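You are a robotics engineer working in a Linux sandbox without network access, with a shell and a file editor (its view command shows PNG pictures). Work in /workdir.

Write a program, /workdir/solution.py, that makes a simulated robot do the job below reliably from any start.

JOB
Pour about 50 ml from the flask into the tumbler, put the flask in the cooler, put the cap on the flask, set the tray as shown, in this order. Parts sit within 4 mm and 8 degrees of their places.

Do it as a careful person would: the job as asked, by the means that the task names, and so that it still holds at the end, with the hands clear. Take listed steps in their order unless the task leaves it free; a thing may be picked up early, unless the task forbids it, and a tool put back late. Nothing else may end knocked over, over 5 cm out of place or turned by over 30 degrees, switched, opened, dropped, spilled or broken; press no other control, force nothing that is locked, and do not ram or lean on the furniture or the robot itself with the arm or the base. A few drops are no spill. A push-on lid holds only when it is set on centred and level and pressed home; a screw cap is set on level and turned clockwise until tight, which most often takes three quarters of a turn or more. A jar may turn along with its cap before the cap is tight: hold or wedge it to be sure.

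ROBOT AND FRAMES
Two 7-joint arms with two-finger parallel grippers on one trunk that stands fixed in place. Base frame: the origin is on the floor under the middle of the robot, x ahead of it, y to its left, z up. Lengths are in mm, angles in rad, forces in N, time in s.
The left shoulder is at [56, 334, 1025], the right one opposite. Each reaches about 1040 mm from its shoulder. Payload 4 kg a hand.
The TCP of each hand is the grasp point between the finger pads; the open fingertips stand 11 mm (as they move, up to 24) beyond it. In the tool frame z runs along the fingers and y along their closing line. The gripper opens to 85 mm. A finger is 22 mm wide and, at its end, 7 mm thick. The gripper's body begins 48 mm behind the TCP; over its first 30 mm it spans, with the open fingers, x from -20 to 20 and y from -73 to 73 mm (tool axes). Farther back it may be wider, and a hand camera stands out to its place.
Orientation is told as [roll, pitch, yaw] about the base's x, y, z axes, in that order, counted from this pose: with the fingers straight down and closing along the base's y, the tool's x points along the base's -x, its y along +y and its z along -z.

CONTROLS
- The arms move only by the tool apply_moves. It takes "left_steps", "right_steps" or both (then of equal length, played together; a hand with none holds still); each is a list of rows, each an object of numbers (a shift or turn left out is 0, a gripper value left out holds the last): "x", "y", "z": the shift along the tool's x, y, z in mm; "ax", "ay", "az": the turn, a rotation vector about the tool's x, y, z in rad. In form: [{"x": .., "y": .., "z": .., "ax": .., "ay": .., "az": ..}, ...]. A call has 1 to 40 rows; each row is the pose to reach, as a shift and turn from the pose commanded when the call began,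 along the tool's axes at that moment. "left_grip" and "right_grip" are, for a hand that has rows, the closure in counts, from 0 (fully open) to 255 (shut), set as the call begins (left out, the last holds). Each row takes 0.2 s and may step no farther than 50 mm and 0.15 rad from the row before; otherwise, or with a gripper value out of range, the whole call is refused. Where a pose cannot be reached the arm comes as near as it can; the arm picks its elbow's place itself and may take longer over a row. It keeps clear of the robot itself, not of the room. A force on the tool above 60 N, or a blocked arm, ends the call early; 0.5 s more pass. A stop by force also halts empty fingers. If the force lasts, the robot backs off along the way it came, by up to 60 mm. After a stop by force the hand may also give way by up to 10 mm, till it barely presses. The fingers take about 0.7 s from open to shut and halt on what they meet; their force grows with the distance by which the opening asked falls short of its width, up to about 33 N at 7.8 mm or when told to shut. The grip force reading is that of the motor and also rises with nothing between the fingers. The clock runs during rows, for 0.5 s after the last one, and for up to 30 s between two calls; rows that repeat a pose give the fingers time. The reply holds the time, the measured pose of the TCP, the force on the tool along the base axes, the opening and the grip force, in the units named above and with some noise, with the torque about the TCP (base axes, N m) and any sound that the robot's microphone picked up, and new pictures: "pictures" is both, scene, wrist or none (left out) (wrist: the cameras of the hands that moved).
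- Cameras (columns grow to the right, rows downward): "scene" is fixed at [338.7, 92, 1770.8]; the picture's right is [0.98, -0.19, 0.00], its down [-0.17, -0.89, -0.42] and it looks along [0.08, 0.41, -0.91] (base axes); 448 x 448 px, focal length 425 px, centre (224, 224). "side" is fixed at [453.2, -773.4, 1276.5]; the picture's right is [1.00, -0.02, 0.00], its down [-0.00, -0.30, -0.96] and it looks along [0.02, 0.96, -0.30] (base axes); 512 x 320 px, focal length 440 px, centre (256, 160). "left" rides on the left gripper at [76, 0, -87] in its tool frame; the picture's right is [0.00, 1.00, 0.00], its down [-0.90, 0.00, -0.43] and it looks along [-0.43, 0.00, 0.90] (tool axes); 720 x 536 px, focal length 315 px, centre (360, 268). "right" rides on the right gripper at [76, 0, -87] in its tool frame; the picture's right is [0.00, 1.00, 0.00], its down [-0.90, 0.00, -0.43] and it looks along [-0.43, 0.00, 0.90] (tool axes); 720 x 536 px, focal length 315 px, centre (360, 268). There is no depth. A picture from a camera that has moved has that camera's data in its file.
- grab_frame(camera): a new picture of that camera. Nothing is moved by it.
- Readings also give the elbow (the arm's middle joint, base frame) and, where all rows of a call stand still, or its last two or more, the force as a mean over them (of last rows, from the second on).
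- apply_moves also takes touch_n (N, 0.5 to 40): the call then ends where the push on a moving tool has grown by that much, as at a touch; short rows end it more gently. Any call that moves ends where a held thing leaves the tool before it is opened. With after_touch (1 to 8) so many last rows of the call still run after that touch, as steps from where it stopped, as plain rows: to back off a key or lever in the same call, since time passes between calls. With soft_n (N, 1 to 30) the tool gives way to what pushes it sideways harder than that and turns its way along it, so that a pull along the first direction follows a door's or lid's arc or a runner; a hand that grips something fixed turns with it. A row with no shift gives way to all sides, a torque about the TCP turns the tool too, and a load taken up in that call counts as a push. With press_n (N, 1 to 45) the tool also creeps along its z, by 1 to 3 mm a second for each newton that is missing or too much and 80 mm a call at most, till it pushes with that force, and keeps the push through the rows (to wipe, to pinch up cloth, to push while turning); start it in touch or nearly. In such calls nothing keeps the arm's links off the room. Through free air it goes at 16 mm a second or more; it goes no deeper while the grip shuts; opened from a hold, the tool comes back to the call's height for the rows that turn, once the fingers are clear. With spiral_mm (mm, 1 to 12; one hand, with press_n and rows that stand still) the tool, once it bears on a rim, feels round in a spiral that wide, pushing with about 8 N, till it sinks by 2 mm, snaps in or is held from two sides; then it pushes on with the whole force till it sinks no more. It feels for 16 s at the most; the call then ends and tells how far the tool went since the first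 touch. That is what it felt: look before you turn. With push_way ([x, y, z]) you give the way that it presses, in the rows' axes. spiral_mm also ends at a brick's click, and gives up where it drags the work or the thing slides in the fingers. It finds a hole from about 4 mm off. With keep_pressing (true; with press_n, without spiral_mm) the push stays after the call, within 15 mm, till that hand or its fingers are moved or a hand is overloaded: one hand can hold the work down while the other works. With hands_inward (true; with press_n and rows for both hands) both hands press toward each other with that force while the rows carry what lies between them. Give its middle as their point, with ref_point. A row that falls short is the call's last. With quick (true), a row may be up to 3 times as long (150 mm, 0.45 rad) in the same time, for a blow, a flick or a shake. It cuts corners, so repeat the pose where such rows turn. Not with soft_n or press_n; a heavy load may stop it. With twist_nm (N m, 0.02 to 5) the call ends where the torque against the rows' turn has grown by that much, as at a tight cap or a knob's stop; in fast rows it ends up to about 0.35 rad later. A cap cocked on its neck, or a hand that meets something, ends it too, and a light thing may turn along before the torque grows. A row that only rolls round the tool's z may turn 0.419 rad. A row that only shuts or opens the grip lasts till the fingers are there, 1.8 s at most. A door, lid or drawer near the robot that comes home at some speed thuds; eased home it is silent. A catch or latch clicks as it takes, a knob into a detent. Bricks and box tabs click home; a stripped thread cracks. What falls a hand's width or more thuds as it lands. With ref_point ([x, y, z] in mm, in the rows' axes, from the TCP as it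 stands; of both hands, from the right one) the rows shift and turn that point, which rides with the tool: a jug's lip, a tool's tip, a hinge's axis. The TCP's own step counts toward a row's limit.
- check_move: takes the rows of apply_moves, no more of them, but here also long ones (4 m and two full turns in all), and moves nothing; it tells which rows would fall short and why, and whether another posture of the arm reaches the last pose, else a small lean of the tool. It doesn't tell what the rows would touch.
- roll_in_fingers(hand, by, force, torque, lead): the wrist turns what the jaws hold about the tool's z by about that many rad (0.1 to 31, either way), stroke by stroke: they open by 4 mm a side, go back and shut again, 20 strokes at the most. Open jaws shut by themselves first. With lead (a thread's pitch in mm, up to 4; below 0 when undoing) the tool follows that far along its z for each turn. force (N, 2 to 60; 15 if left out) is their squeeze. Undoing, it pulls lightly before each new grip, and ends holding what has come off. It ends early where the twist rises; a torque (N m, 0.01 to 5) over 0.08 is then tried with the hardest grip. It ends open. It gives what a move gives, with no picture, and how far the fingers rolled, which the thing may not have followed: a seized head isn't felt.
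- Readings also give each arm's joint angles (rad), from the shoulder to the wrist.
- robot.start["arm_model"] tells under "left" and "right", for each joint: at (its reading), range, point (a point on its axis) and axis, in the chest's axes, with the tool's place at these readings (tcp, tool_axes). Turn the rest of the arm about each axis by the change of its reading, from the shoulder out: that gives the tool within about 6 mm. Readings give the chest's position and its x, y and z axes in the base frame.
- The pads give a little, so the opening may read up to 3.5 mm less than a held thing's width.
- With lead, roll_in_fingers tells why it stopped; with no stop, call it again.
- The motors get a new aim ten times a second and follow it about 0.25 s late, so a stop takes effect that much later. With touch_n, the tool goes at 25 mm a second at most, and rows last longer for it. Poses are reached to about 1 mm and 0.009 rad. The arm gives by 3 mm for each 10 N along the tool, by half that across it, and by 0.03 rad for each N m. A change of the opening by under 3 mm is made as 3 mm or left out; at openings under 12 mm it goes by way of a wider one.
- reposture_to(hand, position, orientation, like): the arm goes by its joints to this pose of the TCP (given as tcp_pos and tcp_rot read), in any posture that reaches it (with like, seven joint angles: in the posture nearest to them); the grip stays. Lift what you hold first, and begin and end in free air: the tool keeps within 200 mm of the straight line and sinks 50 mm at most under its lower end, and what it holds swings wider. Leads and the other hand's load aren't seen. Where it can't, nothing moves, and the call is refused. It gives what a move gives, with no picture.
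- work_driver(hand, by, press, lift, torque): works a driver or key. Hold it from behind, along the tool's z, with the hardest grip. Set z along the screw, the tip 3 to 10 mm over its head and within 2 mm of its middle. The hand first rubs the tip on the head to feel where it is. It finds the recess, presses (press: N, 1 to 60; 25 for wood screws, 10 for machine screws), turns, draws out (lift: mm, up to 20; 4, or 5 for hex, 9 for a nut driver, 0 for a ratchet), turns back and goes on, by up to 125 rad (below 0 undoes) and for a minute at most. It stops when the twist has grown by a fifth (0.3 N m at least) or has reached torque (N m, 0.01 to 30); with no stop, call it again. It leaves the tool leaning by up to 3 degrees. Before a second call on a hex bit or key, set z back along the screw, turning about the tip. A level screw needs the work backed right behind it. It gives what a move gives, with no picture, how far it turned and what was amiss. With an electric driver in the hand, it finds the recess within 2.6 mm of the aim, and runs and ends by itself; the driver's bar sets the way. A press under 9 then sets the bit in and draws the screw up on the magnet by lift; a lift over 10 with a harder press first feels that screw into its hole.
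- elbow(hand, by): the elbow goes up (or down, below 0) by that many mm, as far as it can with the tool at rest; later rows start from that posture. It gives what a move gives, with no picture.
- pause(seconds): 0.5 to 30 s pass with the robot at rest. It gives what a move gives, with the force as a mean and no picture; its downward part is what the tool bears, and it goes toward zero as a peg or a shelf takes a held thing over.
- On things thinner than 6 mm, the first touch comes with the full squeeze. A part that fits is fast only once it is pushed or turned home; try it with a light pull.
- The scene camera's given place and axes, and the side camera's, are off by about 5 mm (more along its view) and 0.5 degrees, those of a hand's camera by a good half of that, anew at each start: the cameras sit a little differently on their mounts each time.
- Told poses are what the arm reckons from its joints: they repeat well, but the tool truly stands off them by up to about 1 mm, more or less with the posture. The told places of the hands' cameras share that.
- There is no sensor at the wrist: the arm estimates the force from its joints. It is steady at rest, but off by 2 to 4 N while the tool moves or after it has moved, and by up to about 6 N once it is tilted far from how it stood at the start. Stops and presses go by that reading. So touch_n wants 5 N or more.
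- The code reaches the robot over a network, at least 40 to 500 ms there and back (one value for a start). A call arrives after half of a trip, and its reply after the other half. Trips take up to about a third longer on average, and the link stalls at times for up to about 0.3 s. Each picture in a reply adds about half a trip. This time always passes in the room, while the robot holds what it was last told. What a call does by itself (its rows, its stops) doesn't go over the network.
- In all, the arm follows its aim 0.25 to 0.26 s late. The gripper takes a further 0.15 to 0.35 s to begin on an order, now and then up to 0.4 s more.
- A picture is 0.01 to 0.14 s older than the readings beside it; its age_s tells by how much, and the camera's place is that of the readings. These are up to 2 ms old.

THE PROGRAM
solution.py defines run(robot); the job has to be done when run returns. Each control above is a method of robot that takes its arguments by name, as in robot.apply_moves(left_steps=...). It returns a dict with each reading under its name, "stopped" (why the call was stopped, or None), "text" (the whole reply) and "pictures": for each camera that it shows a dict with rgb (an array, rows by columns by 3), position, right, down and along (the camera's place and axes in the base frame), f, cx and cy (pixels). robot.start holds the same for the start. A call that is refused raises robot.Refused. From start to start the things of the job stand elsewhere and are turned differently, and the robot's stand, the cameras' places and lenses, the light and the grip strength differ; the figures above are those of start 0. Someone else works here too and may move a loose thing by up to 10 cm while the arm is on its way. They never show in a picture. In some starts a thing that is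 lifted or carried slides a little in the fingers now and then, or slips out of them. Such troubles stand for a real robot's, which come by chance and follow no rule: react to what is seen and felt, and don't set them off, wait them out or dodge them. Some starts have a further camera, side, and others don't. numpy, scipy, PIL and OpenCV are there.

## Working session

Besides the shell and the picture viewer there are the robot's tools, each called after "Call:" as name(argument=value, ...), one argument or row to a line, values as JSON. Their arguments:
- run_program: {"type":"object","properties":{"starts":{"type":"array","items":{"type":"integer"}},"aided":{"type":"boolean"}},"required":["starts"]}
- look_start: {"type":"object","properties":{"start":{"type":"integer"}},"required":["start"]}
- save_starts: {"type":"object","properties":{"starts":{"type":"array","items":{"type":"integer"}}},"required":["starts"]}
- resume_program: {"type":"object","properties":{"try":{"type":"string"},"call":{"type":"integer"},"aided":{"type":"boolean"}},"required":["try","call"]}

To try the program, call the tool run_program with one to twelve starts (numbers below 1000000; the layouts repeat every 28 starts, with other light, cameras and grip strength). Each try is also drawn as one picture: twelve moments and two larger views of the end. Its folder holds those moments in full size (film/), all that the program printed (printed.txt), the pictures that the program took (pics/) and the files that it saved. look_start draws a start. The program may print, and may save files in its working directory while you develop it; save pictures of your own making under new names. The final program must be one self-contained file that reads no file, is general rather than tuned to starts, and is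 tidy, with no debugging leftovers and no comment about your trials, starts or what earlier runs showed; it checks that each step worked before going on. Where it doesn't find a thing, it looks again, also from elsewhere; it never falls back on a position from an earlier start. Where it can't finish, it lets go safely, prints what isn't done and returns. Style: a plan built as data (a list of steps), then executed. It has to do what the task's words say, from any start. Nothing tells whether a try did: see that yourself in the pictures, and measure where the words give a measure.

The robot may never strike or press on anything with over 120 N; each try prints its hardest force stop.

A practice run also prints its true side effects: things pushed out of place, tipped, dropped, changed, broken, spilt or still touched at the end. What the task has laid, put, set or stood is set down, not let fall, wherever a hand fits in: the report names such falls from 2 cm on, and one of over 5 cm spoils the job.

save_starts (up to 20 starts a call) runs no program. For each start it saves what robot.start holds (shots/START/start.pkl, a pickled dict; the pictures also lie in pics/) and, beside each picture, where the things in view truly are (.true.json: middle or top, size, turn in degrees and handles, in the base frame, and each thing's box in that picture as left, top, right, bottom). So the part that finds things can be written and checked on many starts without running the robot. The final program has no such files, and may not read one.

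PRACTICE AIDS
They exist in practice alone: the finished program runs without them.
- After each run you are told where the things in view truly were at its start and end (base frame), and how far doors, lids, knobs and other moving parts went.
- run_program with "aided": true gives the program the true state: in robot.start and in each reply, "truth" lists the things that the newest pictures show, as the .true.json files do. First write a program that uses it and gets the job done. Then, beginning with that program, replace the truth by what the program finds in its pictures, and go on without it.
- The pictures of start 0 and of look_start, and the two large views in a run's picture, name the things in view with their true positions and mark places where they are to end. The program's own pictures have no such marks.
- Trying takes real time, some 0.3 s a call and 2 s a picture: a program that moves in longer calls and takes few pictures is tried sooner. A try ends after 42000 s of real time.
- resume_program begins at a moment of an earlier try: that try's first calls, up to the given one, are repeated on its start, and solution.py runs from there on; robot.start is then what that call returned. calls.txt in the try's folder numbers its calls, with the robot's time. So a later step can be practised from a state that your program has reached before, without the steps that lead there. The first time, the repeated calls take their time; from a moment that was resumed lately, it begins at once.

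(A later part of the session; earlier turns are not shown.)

```bash
cd /workdir; cat src/e_motion.py src/f_scene.py
```

```text
# ---------------------------------------------------------------- moving the arms

UPPER_ARM, FOREARM = 421.0, 314.0
NEAREST, FARTHEST, STEEPEST = 285.0, 712.0, 0.22
CAMERA = np.array([76.0, 0.0, -87.0])
GAZE, GAZE_ASIDE = np.array([-0.24, 0.0, 0.97]), np.array([-0.15, 0.45, 0.88])
LEVELS = (0, 60, 100, 130, 160, 200, 240, 290, 340, 400)
SLANTS = [UP] + [np.array([np.cos(a) * run, np.sin(a) * run, 1]) for run in (0.2, 0.6) for a in np.arange(8) * np.pi / 4]
WIDE = 10


class Trouble(Exception):
    """A step cannot go on as it was planned."""


def hand_pose(pos, heading, lean, roll=0.0):
    """Camera side toward `heading`, fingers leaning that way by `lean` and sideways by `roll`."""
    return frame(pos, Rotation.from_euler("ZYX", [heading, -lean, np.pi + roll]).as_matrix())


def heading_of(pose):
    return np.arctan2(pose[1, 0] + pose[0, 1], pose[0, 0] - pose[1, 1])


def reach_band(height):
    """Least and greatest level distance of the wrist from the shoulder; the upper arm never stands upright."""
    over_elbow = height - UPPER_ARM * np.cos(STEEPEST)
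    past_elbow, near, far = np.sqrt(np.maximum(
        np.square([FOREARM, NEAREST, FARTHEST]) - np.square([over_elbow, height, height]), 0))
    return max(UPPER_ARM * np.sin(STEEPEST) + past_elbow, near), far


def blend(a, b, t, turn=None):
    """The pose part way from a to b, turning about the vertical by `turn` in all."""
    turn = wrap(heading_of(b) - heading_of(a)) if turn is None else turn
    rest = rotvec_of(a.T @ frame(rot=-UP * turn) @ b)
    rot = frame(rot=UP * turn * t) @ frame(rot=a[:3, :3]) @ frame(rot=rest * t)
    return frame(a[:3, 3] + (b[:3, 3] - a[:3, 3]) * t, rot[:3, :3])


def stride(a, b, step, swing):
    """How many rows it takes from a to b."""
    return max(gap(a, b) / step, np.linalg.norm(rotvec_of(a.T @ b)) / swing)


def paced(poses, step, swing, ease=0):
    """Evenly timed poses along a chain of poses, easing in and out over `ease` rows."""
    lengths = np.r_[0, np.cumsum([stride(a, b, step, swing) + 1e-6 for a, b in zip(poses, poses[1:])])]
    for count in itertools.count(max(1, int(np.ceil(lengths[-1])))):
        speed = np.minimum(1, np.minimum(np.arange(1, count + 1), np.arange(count, 0, -1)) / (ease + 1))
        if speed.sum() >= lengths[-1]:
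            break
    out = []
    for s in np.cumsum(speed) / speed.sum() * lengths[-1]:
        i = min(np.searchsorted(lengths, s) - 1, len(poses) - 2)
        out.append(blend(poses[i], poses[i + 1], (s - lengths[i]) / (lengths[i + 1] - lengths[i])))
    return out


def clearance(poses, points, bodies, cap=15.0, table=True):
    """The least distance, up to cap, of points carried through the poses from the bodies and the table."""
    cloud = np.vstack([apply(pose, points) for pose in poses])
    least = min(cap, cloud[:, 2].min() - TABLE) if table else cap
    for body in bodies:
        least = min(least, body.distance(cloud, cap).min())
    return least


def crowding(poses, points, bodies):
    """A cost for each part of the bodies that the points come near; infinite if they all but touch."""
    cloud = np.vstack([apply(pose, points) for pose in poses])
    cost = 0.0
    for body in bodies:
        local = unapply(body.pose, cloud)
        for part in body.parts:
            near = local[((local - part.middle) ** 2).sum(1) < (part.reach + 12) ** 2]
            least = part.distance(near).min(initial=12)
            if least < 1:
                return np.inf
            cost += 1.5 * (1 - least / 12) ** 2
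    return cost


class Arm:
    """One arm: what it can reach, and its moves, grip and camera."""

    def __init__(self, robot, state, name):
        self.robot, self.state, self.name = robot, state, name
        self.model = model = {key: np.array(value, float) for key, value in robot.start["arm_model"][name].items()}
        self.shoulder = model["point"][1] + robot.start["chest position"]
        self.length = np.linalg.norm(model["tcp"] - model["point"][5])
        self.home_joints = np.r_[0.5 * np.sign(self.shoulder[1] * model["axis"][0, 2]), 0.33, 0, 1.2, 0, 1.61, 0]
        self.home = self.pose_at(self.home_joints)
        self.aim = self.pose
        self.camera = Camera()
        self.held = self.taken = self.doubt = None
        self.shunned = []
        self.heard = ""

    @property
    def pose(self):
        return tool_pose(self.state, self.name)

    @property
    def opening(self):
        return self.state[self.name + "_grip_width"]

    @property
    def joints(self):
        return np.array(self.state[self.name + "_joint angles"])

    @property
    def flipped(self):
        return self.joints[5] < 0 or abs(self.joints[4]) > 2.4

    @property
    def wound(self):
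        """Whether the joints have left the posture that the reckoning of reach counts on."""
        return self.flipped or self.joints[1] < 0 or abs(self.joints[2]) > 1.6

    def pose_at(self, joints):
        pose = frame(self.model["tcp"], self.model["tool_axes"].T)
        for point, axis, change in reversed(list(zip(self.model["point"], self.model["axis"], joints - self.model["at"]))):
            pose = turned(pose, axis * change, point)
        return shifted(pose, self.shoulder - self.model["point"][1])

    def wrist(self, pose):
        return pose[:3, 3] - self.length * pose[:3, 2] - self.shoulder

    def bearing(self, pose):
        wrist = self.wrist(pose)
        return np.arctan2(wrist[1], wrist[0])

    def elbow(self, pose):
        """The elbow's highest place for a pose, from the shoulder."""
        wrist = self.wrist(pose)
        d = np.linalg.norm(wrist)
        cosine = np.clip((UPPER_ARM ** 2 + d ** 2 - FOREARM ** 2) / (2 * UPPER_ARM * d), -1, 1)
        return UPPER_ARM * (wrist / d * cosine + unit(UP - wrist * wrist[2] / d ** 2) * np.sqrt(1 - cosine ** 2))

    def twist(self, pose):
        """The heading counted from the arm's own direction: about what the wrist joints have to turn."""
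        return wrap(heading_of(pose) - self.bearing(pose))

    def strain(self, pose):
        """0 for a pose well within reach, 1 near a limit, 3 in the small reserve beyond it, and else infinite."""
        wrist = self.wrist(pose)
        flat = np.linalg.norm(wrist[:2])
        low, high = reach_band(wrist[2])
        if not low - 8 <= flat <= high + 8 or any(stride(pose, other, 15, 0.3) < 1 for other in self.shunned):
            return np.inf
        bend = np.arccos(np.clip(unit(wrist - self.elbow(pose)) @ pose[:3, 2], -1, 1))
        twist, bearing = abs(self.twist(pose)), abs(self.bearing(pose))
        excess = max(bend - 2.0, twist - 2.85, bearing - 2.3)
        if excess > 0 or not low <= flat <= high:
            return 3.0 if excess < 0.04 else np.inf
        return max(0, 1 - (high - flat) / 60, 0.6 - (flat - low) / 80, (bend - 1.55) / 0.4, 0.7 - 1.5 * bend,
                   (twist - 1.3) / 1.1, (bearing - 1.6) / 0.6)

    def within_reach(self, pose):
        """The pose, moved level toward or away from the shoulder as far as the reach asks."""
        wrist = self.wrist(pose)
        flat = np.linalg.norm(wrist[:2])
        low, high = reach_band(wrist[2])
        return shifted(pose, [*(wrist[:2] / flat * (np.clip(flat, low + 1, high - 1) - flat)), 0])

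    def bulk(self, opening=None, held=None):
        points = hand_skin(round(self.opening if opening is None else opening))
        return points if held is None else np.vstack([points, apply(held.pose, held.skin())])

    def shaft(self, pose, height, points, bodies, berth):
        """A clear chain of poses from this one up to that height, upright if it can be and else slanted; or None."""
        rise = max(0.0, height - pose[2, 3])
        need = min(berth, clearance([pose], points, bodies) - 1)
        for slant in SLANTS if rise > 0.5 and berth < WIDE else SLANTS[:1]:
            bend = shifted(pose, slant * min(rise, 80))
            chain = [pose] + [self.within_reach(way) for way in paced([pose, bend, raised(bend, rise - min(rise, 80))], 12, 1)]
            if all(clearance(chain[::every], points, bodies) >= need for every in (5, 1)):
                return chain
        return None

    def routes(self, goal, points, bodies, via):
        """Yield the lowest clear ways to the goal, straight or bent toward `via`; those with a wide berth come first.

        A way is a list of legs (up, across, down), each a chain of poses.
        """
        start = self.aim
        natural = self.bearing(goal) - self.bearing(start) + self.twist(goal) - self.twist(start)
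        turns = [natural] + [natural - np.sign(natural) * 2 * np.pi] * int(self.wound)
        need = (20 if self.held else 12) if stride(start, goal, 10, 0.1) > 1 else clearance([start, goal], points, bodies) - 1
        for turn, berth, detour in itertools.product(turns, (WIDE, 3), (0.0, 1.0)):
            for level in LEVELS:
                up, down = (self.shaft(pose, max(TABLE + level, goal[2, 3]), points, bodies, berth) for pose in (start, goal))
                if up is None or down is None:
                    continue
                count = int(max(abs(turn) / 0.25, stride(up[-1], down[-1], 30, 0.25), 6 * detour)) + 1
                across = [blend(up[-1], down[-1], t, turn) for t in np.linspace(0, 1, count + 1)]
                pull = detour * np.array([*(via - across[count // 2][:3, 3])[:2], 0])
                across = [shifted(pose, pull * np.sin(np.pi * i / count)) for i, pose in enumerate(across)]
                across = across[:1] + [self.within_reach(pose) for pose in paced(across, 12, 0.08)]
                if all(clearance(across[::every], points, bodies, need + 1) >= need for every in (5, 1)):
                    yield [leg[1:] for leg in (up, across, down[::-1]) if stride(leg[0], leg[len(leg) // 2], 1, 0.01) > 0.5]
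                    break

    def call(self, control, **arguments):
        try:
            reply = getattr(self.robot, control)(**arguments)
        except self.robot.Refused as refusal:
            raise Trouble(f"{control} was refused: {refusal}") from refusal
        self.state.update({key: value for key, value in reply.items() if key in self.state})
        self.heard += str(reply.get("heard") or "")
        return reply

    def rows(self, poses):
        back = inverse(self.aim)
        return [dict(zip(("x", "y", "z", "ax", "ay", "az"), map(float, (*step[:3, 3], *rotvec_of(step)))))
                for step in (back @ pose for pose in poses)]

    def can_follow(self, poses):
        """Ask the robot whether the arm gets through the poses."""
        reply = self.call("check_move", **{self.name + "_steps": self.rows(poses[::-(len(poses) // 40 + 1)][::-1])})
        return "short" not in reply["text"]

    def play(self, poses, opening=None, **options):
        """One call through the given poses. Rows count from the commanded pose, so that is kept track of."""
        if opening is not None:
            options[self.name + "_grip"] = int(np.clip(round((85.7 - opening) / 0.337), 0, 255))
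        reply = self.call("apply_moves", **{self.name + "_steps": self.rows(poses)}, **options)
        plain = not reply["stopped"] and "press_n" not in options and stride(poses[-1], self.pose, 4, 0.02) < 1
        self.aim = blend(poses[-1], self.pose, min(0.8, 0.2 + gap(self.aim, poses[-1]) / 300) if plain else 1.0)
        return reply

    def follow(self, legs, step=45.0, swing=0.13, ease=1, **options):
        """Go through chains of poses, all but halting at the end of each; gives the last reply."""
        poses = [self.aim]
        for leg in legs:
            poses += paced([poses[-1], *leg], step, swing, ease) + leg[-1:]
        poses = poses[1:] or poses
        while True:
            count = sum(1 for _ in itertools.takewhile(
                lambda pose: np.linalg.norm(rotvec_of(self.aim.T @ pose)) < 2.9, poses[:40]))
            reply = self.play(poses[:count], **options)
            if reply["stopped"] or count == len(poses) or stride(self.aim, poses[count], 50, 0.15) > 1:
                return reply
            poses = poses[count:]

    def move(self, goal, step=20.0, **options):
        """Go straight to the goal; tells whether nothing stopped the hand."""
        return not self.follow([[goal]], step, 0.06, **options)["stopped"]

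    def rise(self, height, step=20.0):
        self.move(raised(self.aim, height), step)

    def grip(self, opening):
        self.play([self.aim], opening)

    def way_home(self, step):
        """Postures that lead home, that far apart; a flipped wrist is made straight and spun back on the way."""
        stops = [self.joints, self.home_joints]
        if self.flipped:
            straight = np.r_[self.home_joints[0], 0.1, 0, 2.0, self.joints[4], 0, self.joints[6]]
            stops[1:1] = straight, straight * (1, 1, 1, 1, 0, 0, 0)
        counts = [int(np.abs((b - a) * (1, 1.5, 1, 1, 0.5, 1, 0.3)).max() / step) + 1 for a, b in zip(stops, stops[1:])]
        return np.vstack([np.linspace(a, b, count + 1)[1:] for a, b, count in zip(stops, stops[1:], counts)])

    def go_home(self):
        for joints in self.way_home(0.9):
            pose = self.pose_at(joints)
            rot = Rotation.from_matrix(pose[:3, :3] @ np.diag([-1.0, 1.0, -1.0])).as_euler("xyz")
            self.call("reposture_to", hand=self.name, position=pose[:3, 3].tolist(), orientation=rot.tolist(),
                      like=joints.tolist())
            self.aim = self.pose

    def lift_elbow(self):
        sunk = self.shoulder[2] + self.elbow(self.pose)[2] - self.state[self.name + "_elbow"][2]
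        if sunk > 30:
            self.call("elbow", hand=self.name, by=float(sunk))
            self.aim = blend(self.aim, self.pose, 0.5)

    def view(self):
        picture = self.call("grab_frame", camera=self.name)["pictures"][self.name]
        return View(picture, self.camera, Body("hand", hand_parts(round(self.opening, 1)), self.pose))

    def vantages(self, spot, distance, heading=None, slant=0.2):
        """(cost, pose) for pictures of a spot from about that far, with the camera about that way round.

        A held thing stays upright, and the camera looks past it.
        """
        own = np.arctan2(*(spot - self.shoulder)[1::-1])
        stances = [(hand_pose((0, 0, 0), 0.0, lean), GAZE) for lean in (0.0, 0.25, 0.5, 0.75, 1.0)]
        if self.held:
            stances = [(inverse(self.held.pose), GAZE_ASIDE * (1, side, 1)) for side in (1, -1)]
        out = []
        for turn, (stance, gaze) in itertools.product(np.arange(-6, 7) * 0.3, stances):
            pose = upright(0, 0, 0, own + turn - heading_of(stance)) @ stance
            pose = shifted(pose, spot - apply(pose, CAMERA + gaze * distance))
            near = self.within_reach(pose)
            off = 0.1 * abs(turn) if heading is None else abs(wrap(own + turn - heading))
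            awry = (0.4 + slant) * abs(np.pi - tilt_of(pose) - slant)
            out.append((gap(pose, near) / distance * 5 + self.strain(near) + 0.7 * off + awry, near))
        return out


# ---------------------------------------------------------------- keeping track of the things

# What stands on the table, the easiest to tell first.
LOOSE = ("block", "cup", "pot", "cap", "lid", "saucer", "saucer", "tumbler", "flask", "picks")
# What stands in the block, and where.
IN_BLOCK = (("handle", (-18, 0, 5)), ("stirrer", (22, -24, 5)), ("stirrer", (22, 24, 5)))


def stands(body):
    """Whether a loose thing is upright on the table or in the block."""
    return tilt_of(body.pose) < 0.07 and body.pos[2] < TABLE + (7 if body.kind in dict(IN_BLOCK) else 2.5)


class Scene:
    """Where everything is, and the looking that keeps this true."""

    def __init__(self, robot):
        self.robot = robot
        state = dict(robot.start)
        self.arms = [Arm(robot, state, name) for name in ("left", "right")]
        self.workers = self.arms
        self.tray = self.table = self.leaflet = self.room = None
        self.loose, self.seated = [], {}
        self.level = self.juice = 0.0
        self.source = None

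    def things(self, *without):
        bodies = [self.tray, self.leaflet, *self.loose, *self.seated.values()]
        return [body for body in bodies if body and body not in without]

    def nearest(self, kind):
        """The loose thing of that kind that is nearest to the tray."""
        if not any(body.kind == kind for body in self.loose):
            self.find_fallen(kind, self.tray.pos)
        return min((body for body in self.loose if body.kind == kind), key=lambda body: gap(body.pose, self.tray.pose))

    def arm_for(self, spot):
        return min(self.workers, key=lambda arm: np.linalg.norm(arm.shoulder - spot))

    def obstacles(self, *without):
        return self.things(*without) + [self.room]

    def go(self, arm, goal, opening=None, then=()):
        """Take the hand, and what it holds, to the goal on a clear way, such that it can go on through `then`."""
        for other in self.arms:
            if other is not arm and gap(other.pose, other.home) > 20:
                self.rest(other)
        if arm.wound and not arm.held:
            self.rest(arm)
        self.travel(arm, goal, opening, then)

    def travel(self, arm, goal, opening=None, then=()):
        arm.lift_elbow()
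        points = arm.bulk(max(arm.opening, opening or 0), arm.held)
        routes = arm.routes(goal, points, self.obstacles(), apply(self.tray.pose, (0, -150, 0)))
        legs = next((legs for legs in routes if arm.can_follow([*sum(legs, []), goal, *then])), None)
        if legs is None:
            arm.shunned += [goal, *then]
            raise Trouble("there is no clear way for the hand")
        pace = (30.0, 0.1, 2) if arm.held else (45.0, 0.13, 1)
        reply = arm.follow(legs, *pace, opening=opening)
        if reply["stopped"] or stride(arm.pose, goal, 8, 0.04) > 1:
            raise Trouble(f"the hand did not arrive ({reply['stopped'] or 'out of reach'})")

    def rest(self, arm):
        """Raise an empty hand till its way home is clear, and take it there."""
        for _ in range(6):
            poses = [arm.pose_at(joints) for joints in arm.way_home(0.05)]
            if arm.pose[2, 3] > TABLE + 200 and clearance(poses, arm.bulk(), self.obstacles(), 40) >= 40:
                return arm.go_home()
            higher = raised(arm.aim, max(60, TABLE + 210 - arm.aim[2, 3]))
            self.travel(arm, arm.within_reach(shifted(higher, -30 * self.tray.pose[:3, 1])))
        raise Trouble("there is no clear way home for the hand")

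    def holder(self):
        return next((arm for arm in self.arms if arm.held), None)

    def look(self, spot, distance, heading=None, arms=None, slant=0.2):
        """A picture of the spot from about that far, from another place than where the hand is."""
        arms = [self.holder()] if self.holder() else arms or self.workers
        choices = [(cost + gap(arm.pose, pose) / 1500 + 3 * (gap(arm.pose, pose) < 45), arm, pose)
                   for arm in arms for cost, pose in arm.vantages(spot, distance, heading, slant)]
        for _, arm, pose in sorted(choices, key=first):
            if clearance([pose], arm.bulk(85, arm.held), self.obstacles()) >= 14:
                self.go(arm, pose, None if arm.held else 85.0)
                return arm.view()
        raise Trouble("there is no free place to look from")

    def look_round(self, spot, distance):
        """Pictures of the spot from above and from three sides."""
        arm = self.arm_for(spot)
        own = np.arctan2(*(spot - arm.shoulder)[1::-1])
        return [self.look(spot, distance, own + turn, [arm], slant)
                for turn, slant in ((0, 0.0), (1.4, 0.9), (0, 0.9), (-1.4, 0.9))]

    def spot_tray(self):
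        """The tray, roughly: in the scene camera's pictures from before and after the arms go home, else from the hands."""
        camera = Camera()
        views = [View(self.robot.start["pictures"]["scene"], camera)]
        for arm in sorted(self.arms, key=lambda arm: gap(arm.pose, arm.home)):
            arm.go_home()
        views.append(View(self.robot.grab_frame(camera="scene")["pictures"]["scene"], camera))
        for arm, inward in [(None, 0), *itertools.product(self.arms, (0.0, 0.7, 1.3))]:
            if arm:
                swing = -UP * inward * np.sign(arm.shoulder[1])
                lookout = arm.within_reach(turned(turned(arm.home, arm.home[:3, 1] * -0.5, arm.home[:3, 3] + UP * 310),
                                                  swing, arm.shoulder))
                arm.move(lookout, 40)
                views = [arm.view()]
                arm.move(arm.home, 40)
            learn_grey(views)
            merit, tray = max((search("tray", [view], upright(520, 0, TABLE), (330, 700), np.arange(36) * np.pi / 36)[0]
                               for view in views), key=first)
            if merit > 0.42:
                facing_away = tray.pose[:2, 1] @ tray.pos[:2] > 0
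                return tray if facing_away else tray.at(tray.pose @ upright(0, 0, 0, np.pi))
        raise Trouble("the tray is not to be seen")

    def survey(self):
        """Find the tray, calibrate the hands' cameras on it, and find the rest."""
        for arm in self.arms if self.tray else ():
            self.rest(arm)
            arm.camera = Camera()
        self.tray, self.leaflet, self.loose = self.spot_tray(), None, []
        self.room = make("unexplored", self.tray.pose)
        reach = {arm: np.linalg.norm((arm.shoulder - self.tray.pos)[:2]) for arm in self.arms}
        self.workers = [arm for arm in self.arms if reach[arm] <= max(800, min(reach.values()))]
        views = []
        for arm in self.workers:
            own = np.arctan2(*(self.tray.pos - arm.shoulder)[1::-1])
            views += [self.look(self.tray.pos, 320, own + turn, [arm]) for turn in (1.3, 0, -1.3)]
            for side in (1, -1):
                if arm is self.arm_for(apply(self.tray.pose, (side * 300, 0, 0))):
                    views += [self.look(apply(self.tray.pose, (side * 310, y, 0)), 360,
                                        yaw_of(self.tray.pose) + np.pi / 2 + side * turn, [arm])
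                              for y, turn in ((-50, 0.6), (130, -0.6))]
        learn_grey(views, apply(self.tray.pose, [(side * x, y, 0) for side in (1, -1)
                                                 for x in range(180, 401, 20) for y in range(-120, 101, 20)]))
        rough = search("tray", views, self.tray.pose, (40, 40), np.linspace(-0.09, 0.09, 13))[0][1]
        self.tray, backing = calibrate(rough, views)
        if backing < 0.6:
            raise Trouble("the tray does not look as it should")
        turns = np.linspace(-0.28, 0.28, 29)
        self.table = search("table", views, self.tray.pose @ upright(0, 50, 0), (90, 90), turns)[0][1]
        leaflet = search("leaflet", views, self.tray.pose @ upright(0, 140, 0), (130, 70), turns)[0][1]
        self.leaflet = fit(leaflet, views, (4, 4, 0, 0, 0, 0.03), [self.tray], reach=8.0)[0]
        for kind in LOOSE:
            self.find(kind, views)
        self.room = make("neighbours", self.table.pose)

    def recognise(self, kind, views, middle, half):
        """Enter the thing among the loose ones if the views show it."""
        found = candidates("juice" if kind == "flask" else kind, views, middle, half, self.things())
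        if not found or found[0][1] < 0.33 or found[0][0] + 2 * found[0][1] < 1.35:
            return None
        body = found[0][2]
        if kind == "flask":
            self.level = body.pos[2] - TABLE
            body = filled_flask(raised(body.pose, -self.level), self.level)
        self.loose.append(body)
        if kind == "block":
            for name, place in IN_BLOCK:
                part = make(name, body.pose @ upright(*place))
                part, backing = fit(part, best_views(part, views, [body]), (1, 1, 0, 0, 0, 0), [body])
                if backing > 0.3:
                    self.loose.append(part)
        return body

    def find(self, kind, views, near=None):
        """Search the views, then new ones from round the place given, then new ones of the whole table."""
        views = list(views)
        whole = self.table.pose, (445, 210)
        stations = [(apply(self.table.pose, (x, y, 0)), turn, whole) for turn in (0.7, -0.7)
                    for x, y in ((330, -110), (330, 110), (0, -150), (-330, -110), (-330, 110))]
        if near is not None:
            stations = [(near, turn, (upright(*near[:2], TABLE), (130, 130))) for turn in (0, 0.9, -0.9)] + stations
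        body = self.recognise(kind, views, *whole) if views else None
        for spot, turn, region in stations:
            if body:
                return body
            views = views[-5:] + [self.look(spot, 330, yaw_of(self.table.pose) + np.pi / 2 + turn)]
            body = self.recognise(kind, views, *region)
        if not body:
            raise Trouble(f"the {kind} is not to be seen")
        return body

    def find_fallen(self, kind, near):
        """Look for a thing that may lie any way round: about that place, and then all over the table."""
        if kind not in HUES:
            return self.find(kind, [], np.array([*near[:2], TABLE]))
        spots = [apply(self.table.pose, (x, y, 0)) for x in (-345, -115, 115, 345) for y in (-110, 80)]
        for spot in [near, *sorted(spots, key=lambda spot: np.linalg.norm(spot - near))]:
            views = self.look_round(np.array([*spot[:2], TABLE + 40]), 350)
            merit, rough = fallen(kind, views, spot, self.things())
            if merit > 0.55:
                self.loose.append(rough)
                views = views[::2] + self.look_round(rough.middle, 260)
                self.loose.remove(rough)
                merit, body = fallen(kind, views, rough.middle, self.things())
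                print('fallen', kind, '%.2f' % merit, body and (body.middle, 'tilt %.0f' % np.degrees(tilt_of(body.pose))))
                if merit > 0.72:
                    self.loose.append(body)
                    return body
        raise Trouble(f"the {kind} is not to be seen")

    def move_tray(self, pose):
        change = pose @ inverse(self.tray.pose)
        for body in (self.tray, *self.seated.values()):
            body.pose = change @ body.pose

    def refit_tray(self, view, *others):
        """Correct the tray's place, and that of all that sits on it, by a close picture; else look for it anew."""
        if len(Trace(view, self.tray, self.things(self.tray) + list(others), 1)) < 40:
            return None
        for reach in (2.5, 9.0):
            tray, backing = fit(self.tray, [view], (0.6 * reach, 0.6 * reach, 0.5, 0, 0, 0.0005 * reach ** 2),
                                self.things(self.tray) + list(others), reach=reach)
            if backing > 0.5:
                return self.move_tray(tray.pose)
        views = [self.look(self.tray.pos, 400, yaw_of(self.tray.pose) + np.pi / 2 + turn) for turn in (0.8, 0, -0.8)]
        rough = search("tray", views, self.tray.pose, (120, 120), np.linspace(-0.6, 0.6, 41))[0][1]
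        tray, backing = fit(rough, views, (6, 6, 0, 0, 0, 0.04), reach=12.0)
        if backing > 0.4:
            self.move_tray(tray.pose)
        raise Trouble("the tray was not seen where it had been")

    def confirm(self, body, views, reach=4.0, least=0.38):
        """Correct a resting thing's place by close pictures; tells whether it is there."""
        turn = {"flask": 0.05, "handle": 0.02, "block": 0.02}.get(body.kind, 0)
        tilt = {"stirrer": 0.02, "handle": 0.01}.get(body.kind, 0)
        sigma, pivot = (2.5, 2.5, 0.4, tilt, tilt, turn), body.pos
        if tilt_of(body.pose) > 0.1:
            sigma, pivot = (1.0, 1.0, 0.4, 0.003, 0.003, 0.015), body.middle
        found, backing = fit(body, views, sigma, self.things(body), pivot=pivot, reach=reach)
        if backing > least:
            body.pose = found.pose
        return backing > least

    def find_again(self, body):
        """Look for a loose thing that is no longer where it was; what stood in the block is sought with the block."""
        block = self.nearest("block")
        gone = [other for other in self.loose if gap(other.pose, block.pose) < 40 and stands(other)]
        gone, sought = (gone, block) if body in gone else ([body], body)
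        self.loose = [other for other in self.loose if other not in gone]
        if stands(sought):
            self.find(sought.kind, [], sought.pos)
        else:
            self.find_fallen(sought.kind, body.middle)
```

```bash
cd /workdir; cat src/g_job.py
```

```text
# ---------------------------------------------------------------- handling the things

class Put(NamedTuple):
    """A thing goes to `at` on the tray, on an earlier step's thing or on the table, past a rim that high, with that much play.

    One that stands `proud` of its place when set in is then pressed home.
    """
    name: str
    kind: str
    on: str
    at: tuple
    rim: float
    play: float
    proud: float = 0.0


class Grip(NamedTuple):
    """How a kind of thing is held: its width, and how high above its foot the fingertips are.

    One that lies on its side is held by one of its pinches, each a height and a width.
    """
    width: float
    tip: float
    pinches: tuple = ()
    leans: tuple = (0.0, 0.2, 0.35, 0.5, 0.7, 0.9, 1.1)
    rolls: tuple = (0.0,)
    faces: int = 0


GRIPS = {"flask": Grip(50.0, 56.5, (), (0.785, 0.65, 0.92), faces=4), "cap": Grip(36.8, 4.0, ((11, 36.8),)),
         "saucer": Grip(57.4, 7.0, ((12, 57.4),)), "cup": Grip(53.5, 48.0), "tumbler": Grip(53.2, 48.0),
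         "pot": Grip(57.0, 14.0, ((26, 57.0),)), "lid": Grip(17.2, 15.0, ((25, 17.2), (10, 57.2))),
         "picks": Grip(27.0, 20.0, ((30, 27.0),)), "stirrer": Grip(12.2, 87.0, ((97, 12.2), (72, 6.5), (55, 6.5))),
         "handle": Grip(20.6, 154.0, ((165, 20.6),), (0.0, 0.2, 0.35), (-0.3, 0.3), 2)}
# Where a thing is tried while it lands on its seat's rim, in units of the seat's play.
PROBES = [side * radius * np.array([np.cos(a), np.sin(a), 0])
          for radius, count in ((0, 1), (1.1, 3), (0, 1), (2.2, 4), (3.4, 1), (0, 1))
          for a in np.arange(count) * np.pi / count for side in (1, -1)]
# How far a held thing may have slid down unseen.
SLIDE = 15.0


def headroom(body):
    """How far the hand has to back off from its grasp to be clear of the thing."""
    return body.height - GRIPS[body.kind].tip + 14


def fits(held, opening):
    """Whether shut fingers stand as far apart as they do on that thing."""
    return abs(opening - held.span + 1.5) < min(4, held.span / 2)


def headings(kind, pose):
    faces = GRIPS[kind].faces
    return yaw_of(pose) + np.pi / 2 + np.arange(faces or 24) * 2 * np.pi / (faces or 24)


def grasp_pose(kind, pose, heading, lean, roll):
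    grip, base = GRIPS[kind], pose @ upright(0, 0, 0, -yaw_of(pose))
    if kind == "handle":
        hand = base @ hand_pose((0, 0, 165), heading, 0.0, roll) @ frame(rot=(0, lean, 0))
        return hand @ frame((0, 0, 165 - grip.tip - fingertip(grip.width)))
    height = grip.tip + fingertip(grip.width) * np.cos(lean) + 11 * np.sin(lean)
    return base @ hand_pose((0, 0, height), heading, lean)


def grasps(body):
    """Yield (cost, width, poses of the hand) for the ways to hold a thing: from its top, or across it as it lies."""
    grip, tilt = GRIPS[body.kind], tilt_of(body.pose)
    for lean, roll in itertools.product(grip.leans, grip.rolls) if tilt < 1.0 else ():
        yield (1.2 * abs(lean - grip.leans[0]), grip.width,
               [grasp_pose(body.kind, body.pose, heading, lean, roll) for heading in headings(body.kind, body.pose)])
    axis = body.pose[:3, 1 if body.kind == "handle" else 2]
    for (height, width), inset, lean, roll, side in itertools.product(
            grip.pinches if tilt > 0.3 else (), (9, 6, 3.5, 2.2), np.arange(-5, 6) * 0.17, (0, 0.2, -0.2), (1, -1)):
        hand = hand_pose(apply(body.pose, (0, 0, height)), np.arctan2(*(side * axis)[1::-1]), lean)
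        hand = turned(hand, axis * roll, hand[:3, 3]) @ frame((np.sign(lean) * (11 - inset), 0, inset - fingertip(width)))
        yield (9 - inset) / 6 + abs(roll) + abs(width - grip.width) / 10, width, [hand]


def gripped(body, hand, width):
    """The body in the tool frame, once the pads have centred it and lie flat on it."""
    pose = inverse(hand) @ (upright(*body.pos, heading_of(hand)) if body.kind == "flask" else body.pose)
    pinch = apply(pose, (0, 0, GRIPS[body.kind].tip + 11))
    if body.kind == "handle":
        pose = turned(pose, np.cross(pose[:3, 1], unit(pose[:3, 1] * (1, 0, 1))), pinch)
    return Body(body.kind, body.parts, shifted(pose, (0, -pinch[1], 0)), width)


def seating_pose(held, place, heading):
    """The hand's pose, about that way round, that stands the held thing upright on the place."""
    yaw = heading - heading_of(inverse(held.pose))
    faces = GRIPS[held.kind].faces
    if faces:
        yaw = yaw_of(place) + np.round((yaw - yaw_of(place)) * faces / (2 * np.pi)) * 2 * np.pi / faces
    return upright(*place[:3, 3], yaw) @ inverse(held.pose)


def hidden_share(points, pose, bodies):
    """How much of the points the bodies hide from the hand's camera."""
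    return np.any([body.hides(points, apply(pose, CAMERA), 2.0) for body in bodies], axis=0).mean()


class Handler(Scene):
    """Picking up, setting down and pressing home."""

    def ranked(self, arm, options, points, obstacles, sights):
        """Yield the options, each a list of poses, as (cost, poses): those with least strain, crowding and hiding first."""
        waiting = sorted(((max(map(arm.strain, poses)) + 0.1 * abs(arm.twist(poses[0])), poses) for poses in options),
                         key=first)
        costed = []
        for effort, poses in [option for option in waiting if option[0] < np.inf] + [(99.0, None)]:
            costed.sort(key=first)
            while costed and costed[0][0] <= effort:
                yield costed.pop(0)
            if poses:
                shaft = [raised(poses[0], height) for height in range(50, 180, 25)]
                cost = effort + crowding(poses + shaft, points, obstacles) if clearance(poses, points, ()) > 0.5 else np.inf
                if cost < np.inf:
                    costed.append((cost + 2 * sum(hidden_share(sights, pose, obstacles) for pose in poses[:2]), poses))

    def cheapest(self, *arguments):
        return next(self.ranked(*arguments), (np.inf, None))

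    def plan_seating(self, arm, held, step, *without):
        place = self.place(step)
        poses = (seating_pose(held, place, heading) for heading in headings(held.kind, place))
        return self.cheapest(arm, [[raised(pose, step.rim + 5), pose, raised(pose, step.rim + 35)] for pose in poses],
                             arm.bulk(held.span + 8), self.obstacles(*without),
                             apply(raised(place, step.rim + 3), held.skin(20.0)))

    def plan_grasp(self, body, later_cost):
        """The arm, the width, the grasp and the pose above it that suit both the taking and what follows best, if any."""
        rise, best = headroom(body), (np.inf, None)
        for (cost, width, poses), arm in itertools.product(sorted(grasps(body), key=first), self.workers):
            if cost < best[0]:
                taking, poses = self.cheapest(arm, [[pose, raised(pose, rise), raised(pose, rise / 2)] for pose in poses],
                                              arm.bulk(width + 12), self.obstacles(body), apply(body.pose, body.skin(20.0)))
                cost += taking
            if cost < best[0]:
                best = min(best, (cost + later_cost(arm, gripped(body, poses[0], width)), (arm, width, *poses[:2])),
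                           key=first)
        return best[1]

    def check_hold(self, arm):
        if not fits(arm.held, arm.opening):
            raise Trouble(f"the {arm.held.kind} is not in the fingers")

    def watch(self, arm, over_tray=False):
        """A picture, and by it where the held thing sits in the fingers now: as it was taken, or slid and turned."""
        self.check_hold(arm)
        view = arm.view()
        hand = view.hand.pose
        body = arm.held.at(hand @ arm.held.pose)
        if over_tray:
            self.refit_tray(view, body)
        pinch = apply(body.pose, (0, 0, min(GRIPS[body.kind].tip + 15, (GRIPS[body.kind].tip + body.height) / 2)))
        across = unit(np.cross(hand[:3, 1], body.pose[:3, 2]))
        axes = np.c_[across, np.cross(body.pose[:3, 2], across), body.pose[:3, 2]]
        if body.kind == "flask":
            body = track_flask(body, view, axes, pinch)
        else:
            sigma = arm.doubt * np.array([0.6, 0.4, 0.3, 0.006, 0.012, 0.006])
            steady, backing = fit(body.at(hand @ arm.taken), [view], sigma, (), axes, pinch, 2.0 * arm.doubt)
            slid, rival = fit(body, [view], (1.5, 0.5, 4, 0.012, 0.05, 0.012), (), axes, pinch, 9.0)
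            body = slid if rival > max(0.35, backing + 0.12) else steady if backing > 0.3 else body
        arm.held.pose = inverse(hand) @ body.pose
        return view

    def take(self, kind, later_cost):
        """Pick up the loose thing of that kind that is nearest to the tray; gives the arm."""
        for attempt in range(5):
            body, least = self.nearest(kind), 0.38 - 0.05 * attempt
            plan = self.plan_grasp(body, functools.partial(later_cost, body))
            if not plan:
                raise Trouble(f"no hand can get at the {kind}")
            (arm, width, grasp, above), planned = plan, body.pose
            self.go(arm, above, width + 12, [grasp])
            if not self.confirm(body, [arm.view()], 8.0, least):
                self.find_again(body)
            elif gap(planned, body.pose) < 4:
                grasp = body.pose @ inverse(planned) @ grasp
                arm.move(raised(grasp, above[2, 3] - grasp[2, 3]))
                if arm.move(grasp, 5.0, touch_n=8) and self.close_on(arm, body, width, least):
                    return arm
                arm.rise(above[2, 3] - arm.aim[2, 3])
                if not stands(body):
                    self.find_again(body)
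        raise Trouble(f"the {kind} could not be grasped")

    def close_on(self, arm, body, width, least):
        """Grip the thing if it is still between the fingers, and lift it clear."""
        expected = body.pose
        if body.kind != "flask" and not (self.confirm(body, [arm.view()], least=least) and gap(expected, body.pose) < 3):
            return False
        held = gripped(body, arm.pose, width)
        arm.grip(0.0)
        if not fits(held, arm.opening):
            arm.grip(width + 12)
            return False
        self.loose.remove(body)
        arm.held, arm.taken, arm.doubt = held, held.pose, 1.0 if stands(body) else 2.5
        self.source = body.pose if stands(body) else self.source
        low = clearance([raised(body.pose, 18)], body.skin(), self.things()) > 8
        arm.rise(18 if low else 45, 8.0)
        self.watch(arm)
        return True

    def place(self, step):
        base = {"tray": self.tray, "table": self.table, **self.seated}[step.on]
        return upright(*base.pos, yaw_of(base.pose)) @ upright(*step.at)

    def standing_off(self, arm, step):
        """How far the held thing's foot is above its place."""
        return apply(arm.pose, arm.held.pos)[2] - self.place(step)[2, 3]

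    def seat(self, arm, step):
        """Lower the held thing into its seat; where it lands on the rim, look again and try a little aside."""
        poses = self.plan_seating(arm, arm.held, step)[1]
        if poses is None:
            raise Trouble(f"the {step.kind} cannot be brought to its place")
        heading = heading_of(poses[0])

        def over(height, probe=(0, 0, 0)):
            aside = apply(upright(0, 0, 0, heading), probe) * step.play
            return raised(seating_pose(arm.held, shifted(self.place(step), aside), heading), height)

        self.go(arm, over(step.rim + SLIDE + 6), then=[over(0)])
        self.watch(arm, step.on != "table")
        arm.move(over(self.standing_off(arm, step)), 5.0)
        if not arm.move(over(step.rim + 4), 3.0, touch_n=6):
            arm.rise(5, 5.0)
        highest = step.rim
        for probe in PROBES:
            self.watch(arm, step.on != "table")
            arm.move(over(self.standing_off(arm, step), probe), 5.0)
            arm.heard = ""
            arm.move(over(-8.0, probe), 1.5, touch_n=6)
            height = self.standing_off(arm, step)
            if height > step.proud + 2 and not -4 < height - highest < 2:
                arm.move(over(-8.0, probe), 1.5, touch_n=11)
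            self.watch(arm)
            height = self.standing_off(arm, step)
            highest = max(highest, height)
            if height < max(highest - step.rim + min(step.proud + 3, (step.proud + step.rim) / 2),
                            step.rim - 10 if step.rim > 25 else 0):
                return
            arm.rise(max(highest - height, min(step.rim, SLIDE)) + 3, 5.0)
        raise Trouble(f"the {step.kind} does not go into its seat")

    def release(self, arm):
        """Let go and rise clear; gives the thing as it was left."""
        held, arm.held = arm.held, None
        body = held.at(arm.pose @ held.pose)
        arm.grip(held.span + 8)
        away = UP if abs(arm.aim[2, 1]) < 0.5 else -arm.aim[:3, 2]
        arm.move(shifted(arm.aim, away * headroom(body)))
        return body.at(upright(*body.pos, yaw_of(body.pose)))

    def fetch(self, step):
        """The arm that holds the step's thing, after picking it up if need be."""
        return self.holder() or self.take(step.kind, lambda body, arm, held: self.plan_seating(arm, held, step, body)[0])

    def put(self, step):
        if step.name not in self.seated:
            arm = self.fetch(step)
            self.seat(arm, step)
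            body = self.release(arm)
            self.seated[step.name] = body.at(upright(*self.place(step)[:3, 3] + UP * step.proud, yaw_of(body.pose)))
        body = self.seated[step.name]
        arm = min(self.workers, key=lambda arm: gap(arm.pose, body.pose))
        if not (self.press(arm, step) if step.proud else self.inspect(arm, step)):
            self.loose.append(self.seated.pop(step.name))
            raise Trouble(f"the {step.kind} does not sit in its place")

    def inspect(self, arm, step):
        """Whether a picture shows the step's thing in its place."""
        body, view = self.seated[step.name], arm.view()
        self.refit_tray(view)
        seen = self.confirm(body, [view], least=0.3)
        return seen and np.linalg.norm(body.middle - body.at(self.place(step)).middle) < max(3.5, 0.06 * body.height)

    def set_aside(self, kind, pose):
        """Stand a thing of that kind at a pose off the tray."""
        at = inverse(self.table.pose) @ pose
        step = Put("", kind, "table", (*at[:3, 3], yaw_of(at)), 27 if kind in ("stirrer", "handle") else 6, 0.8)
        arm = self.fetch(step)
        self.seat(arm, step)
        self.loose.append(self.release(arm))

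    def free_spots(self, body):
        """(cost, pose) for the spots on the table where the body would stand clear of the other things."""
        spots = [self.table.pose @ upright(x, y, 0) for x in range(-400, 401, 25) for y in range(-175, 131, 25)]
        rooms = [clearance([raised(spot, 3)], body.skin(), self.things(body), 40, False) for spot in spots]
        return [(1 - room / 40 + gap(spot, body.pose) / 1000, spot) for room, spot in zip(rooms, spots) if room > 15]

    def press(self, arm, step):
        """Press the thing down with the tips of the shut fingers, harder each time; tells whether it snapped home.

        A thing that is not met at its height lies askew or elsewhere, and is not pressed.
        """
        body = self.seated[step.name]
        top = apply(body.pose, (0, 0, body.height))
        for lean in (0.0, 0.15, 0.3, 0.45, 0.6):
            tip = frame((10 if lean else 0, 0, -fingertip(0)))
            options = [[hand_pose(top + UP * height, heading, lean) @ tip for height in (0, 12)]
                       for heading in heading_of(arm.pose) + np.arange(24) * np.pi / 12]
            cost, poses = self.cheapest(arm, options, arm.bulk(0), self.obstacles(body), top[None])
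            if cost < 0.7 + lean:
                break
        if poses is None:
            raise Trouble(f"the {step.kind} cannot be pressed")
        arm.grip(0.0)
        self.go(arm, poses[1], then=poses[:1])
        met = not arm.move(raised(poses[0], -8), 2.0, touch_n=6) and arm.pose[2, 3] < poses[0][2, 3] + 2
        for force in (15, 25, 35, 45) if met else ():
            arm.play([arm.aim] * 8, press_n=force, push_way=(-UP @ arm.aim[:3, :3]).tolist())
            if "snap" in arm.heard or gap(arm.pose, poses[0]) > 9:
                break
        print('pressed', met, repr(arm.heard), round(arm.pose[2, 3] - poses[0][2, 3] + step.proud, 1))
        arm.rise(40, 10.0)
        arm.grip(60.0)
        if "snap" in arm.heard:
            body.pose[2, 3] = self.place(step)[2, 3]
        return "snap" in arm.heard

    def recover(self, afresh):
        """After a trouble: find a thing that has left the fingers; to start afresh, stand a held one back."""
        arm = self.holder()
        if arm and not fits(arm.held, arm.opening):
            lost, arm.held = arm.held, None
            arm.grip(0.0)
            arm.rise(60)
            self.find_fallen(lost.kind, arm.pose[:3, 3])
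        elif arm and afresh:
            self.set_aside(arm.held.kind, self.source)

    def withdraw(self):
        """Let go of what is held, back where it was or else on what lies below, and take the hands away."""
            self.recover(True)
        for arm in self.arms:
                if arm.held:
                    arm.move(raised(arm.aim, TABLE - 2 - apply(arm.aim, arm.held.pos)[2]), 5.0, touch_n=8)
                    self.loose.append(self.release(arm))
                if gap(arm.pose, arm.home) > 20:
                    self.rest(arm)
```

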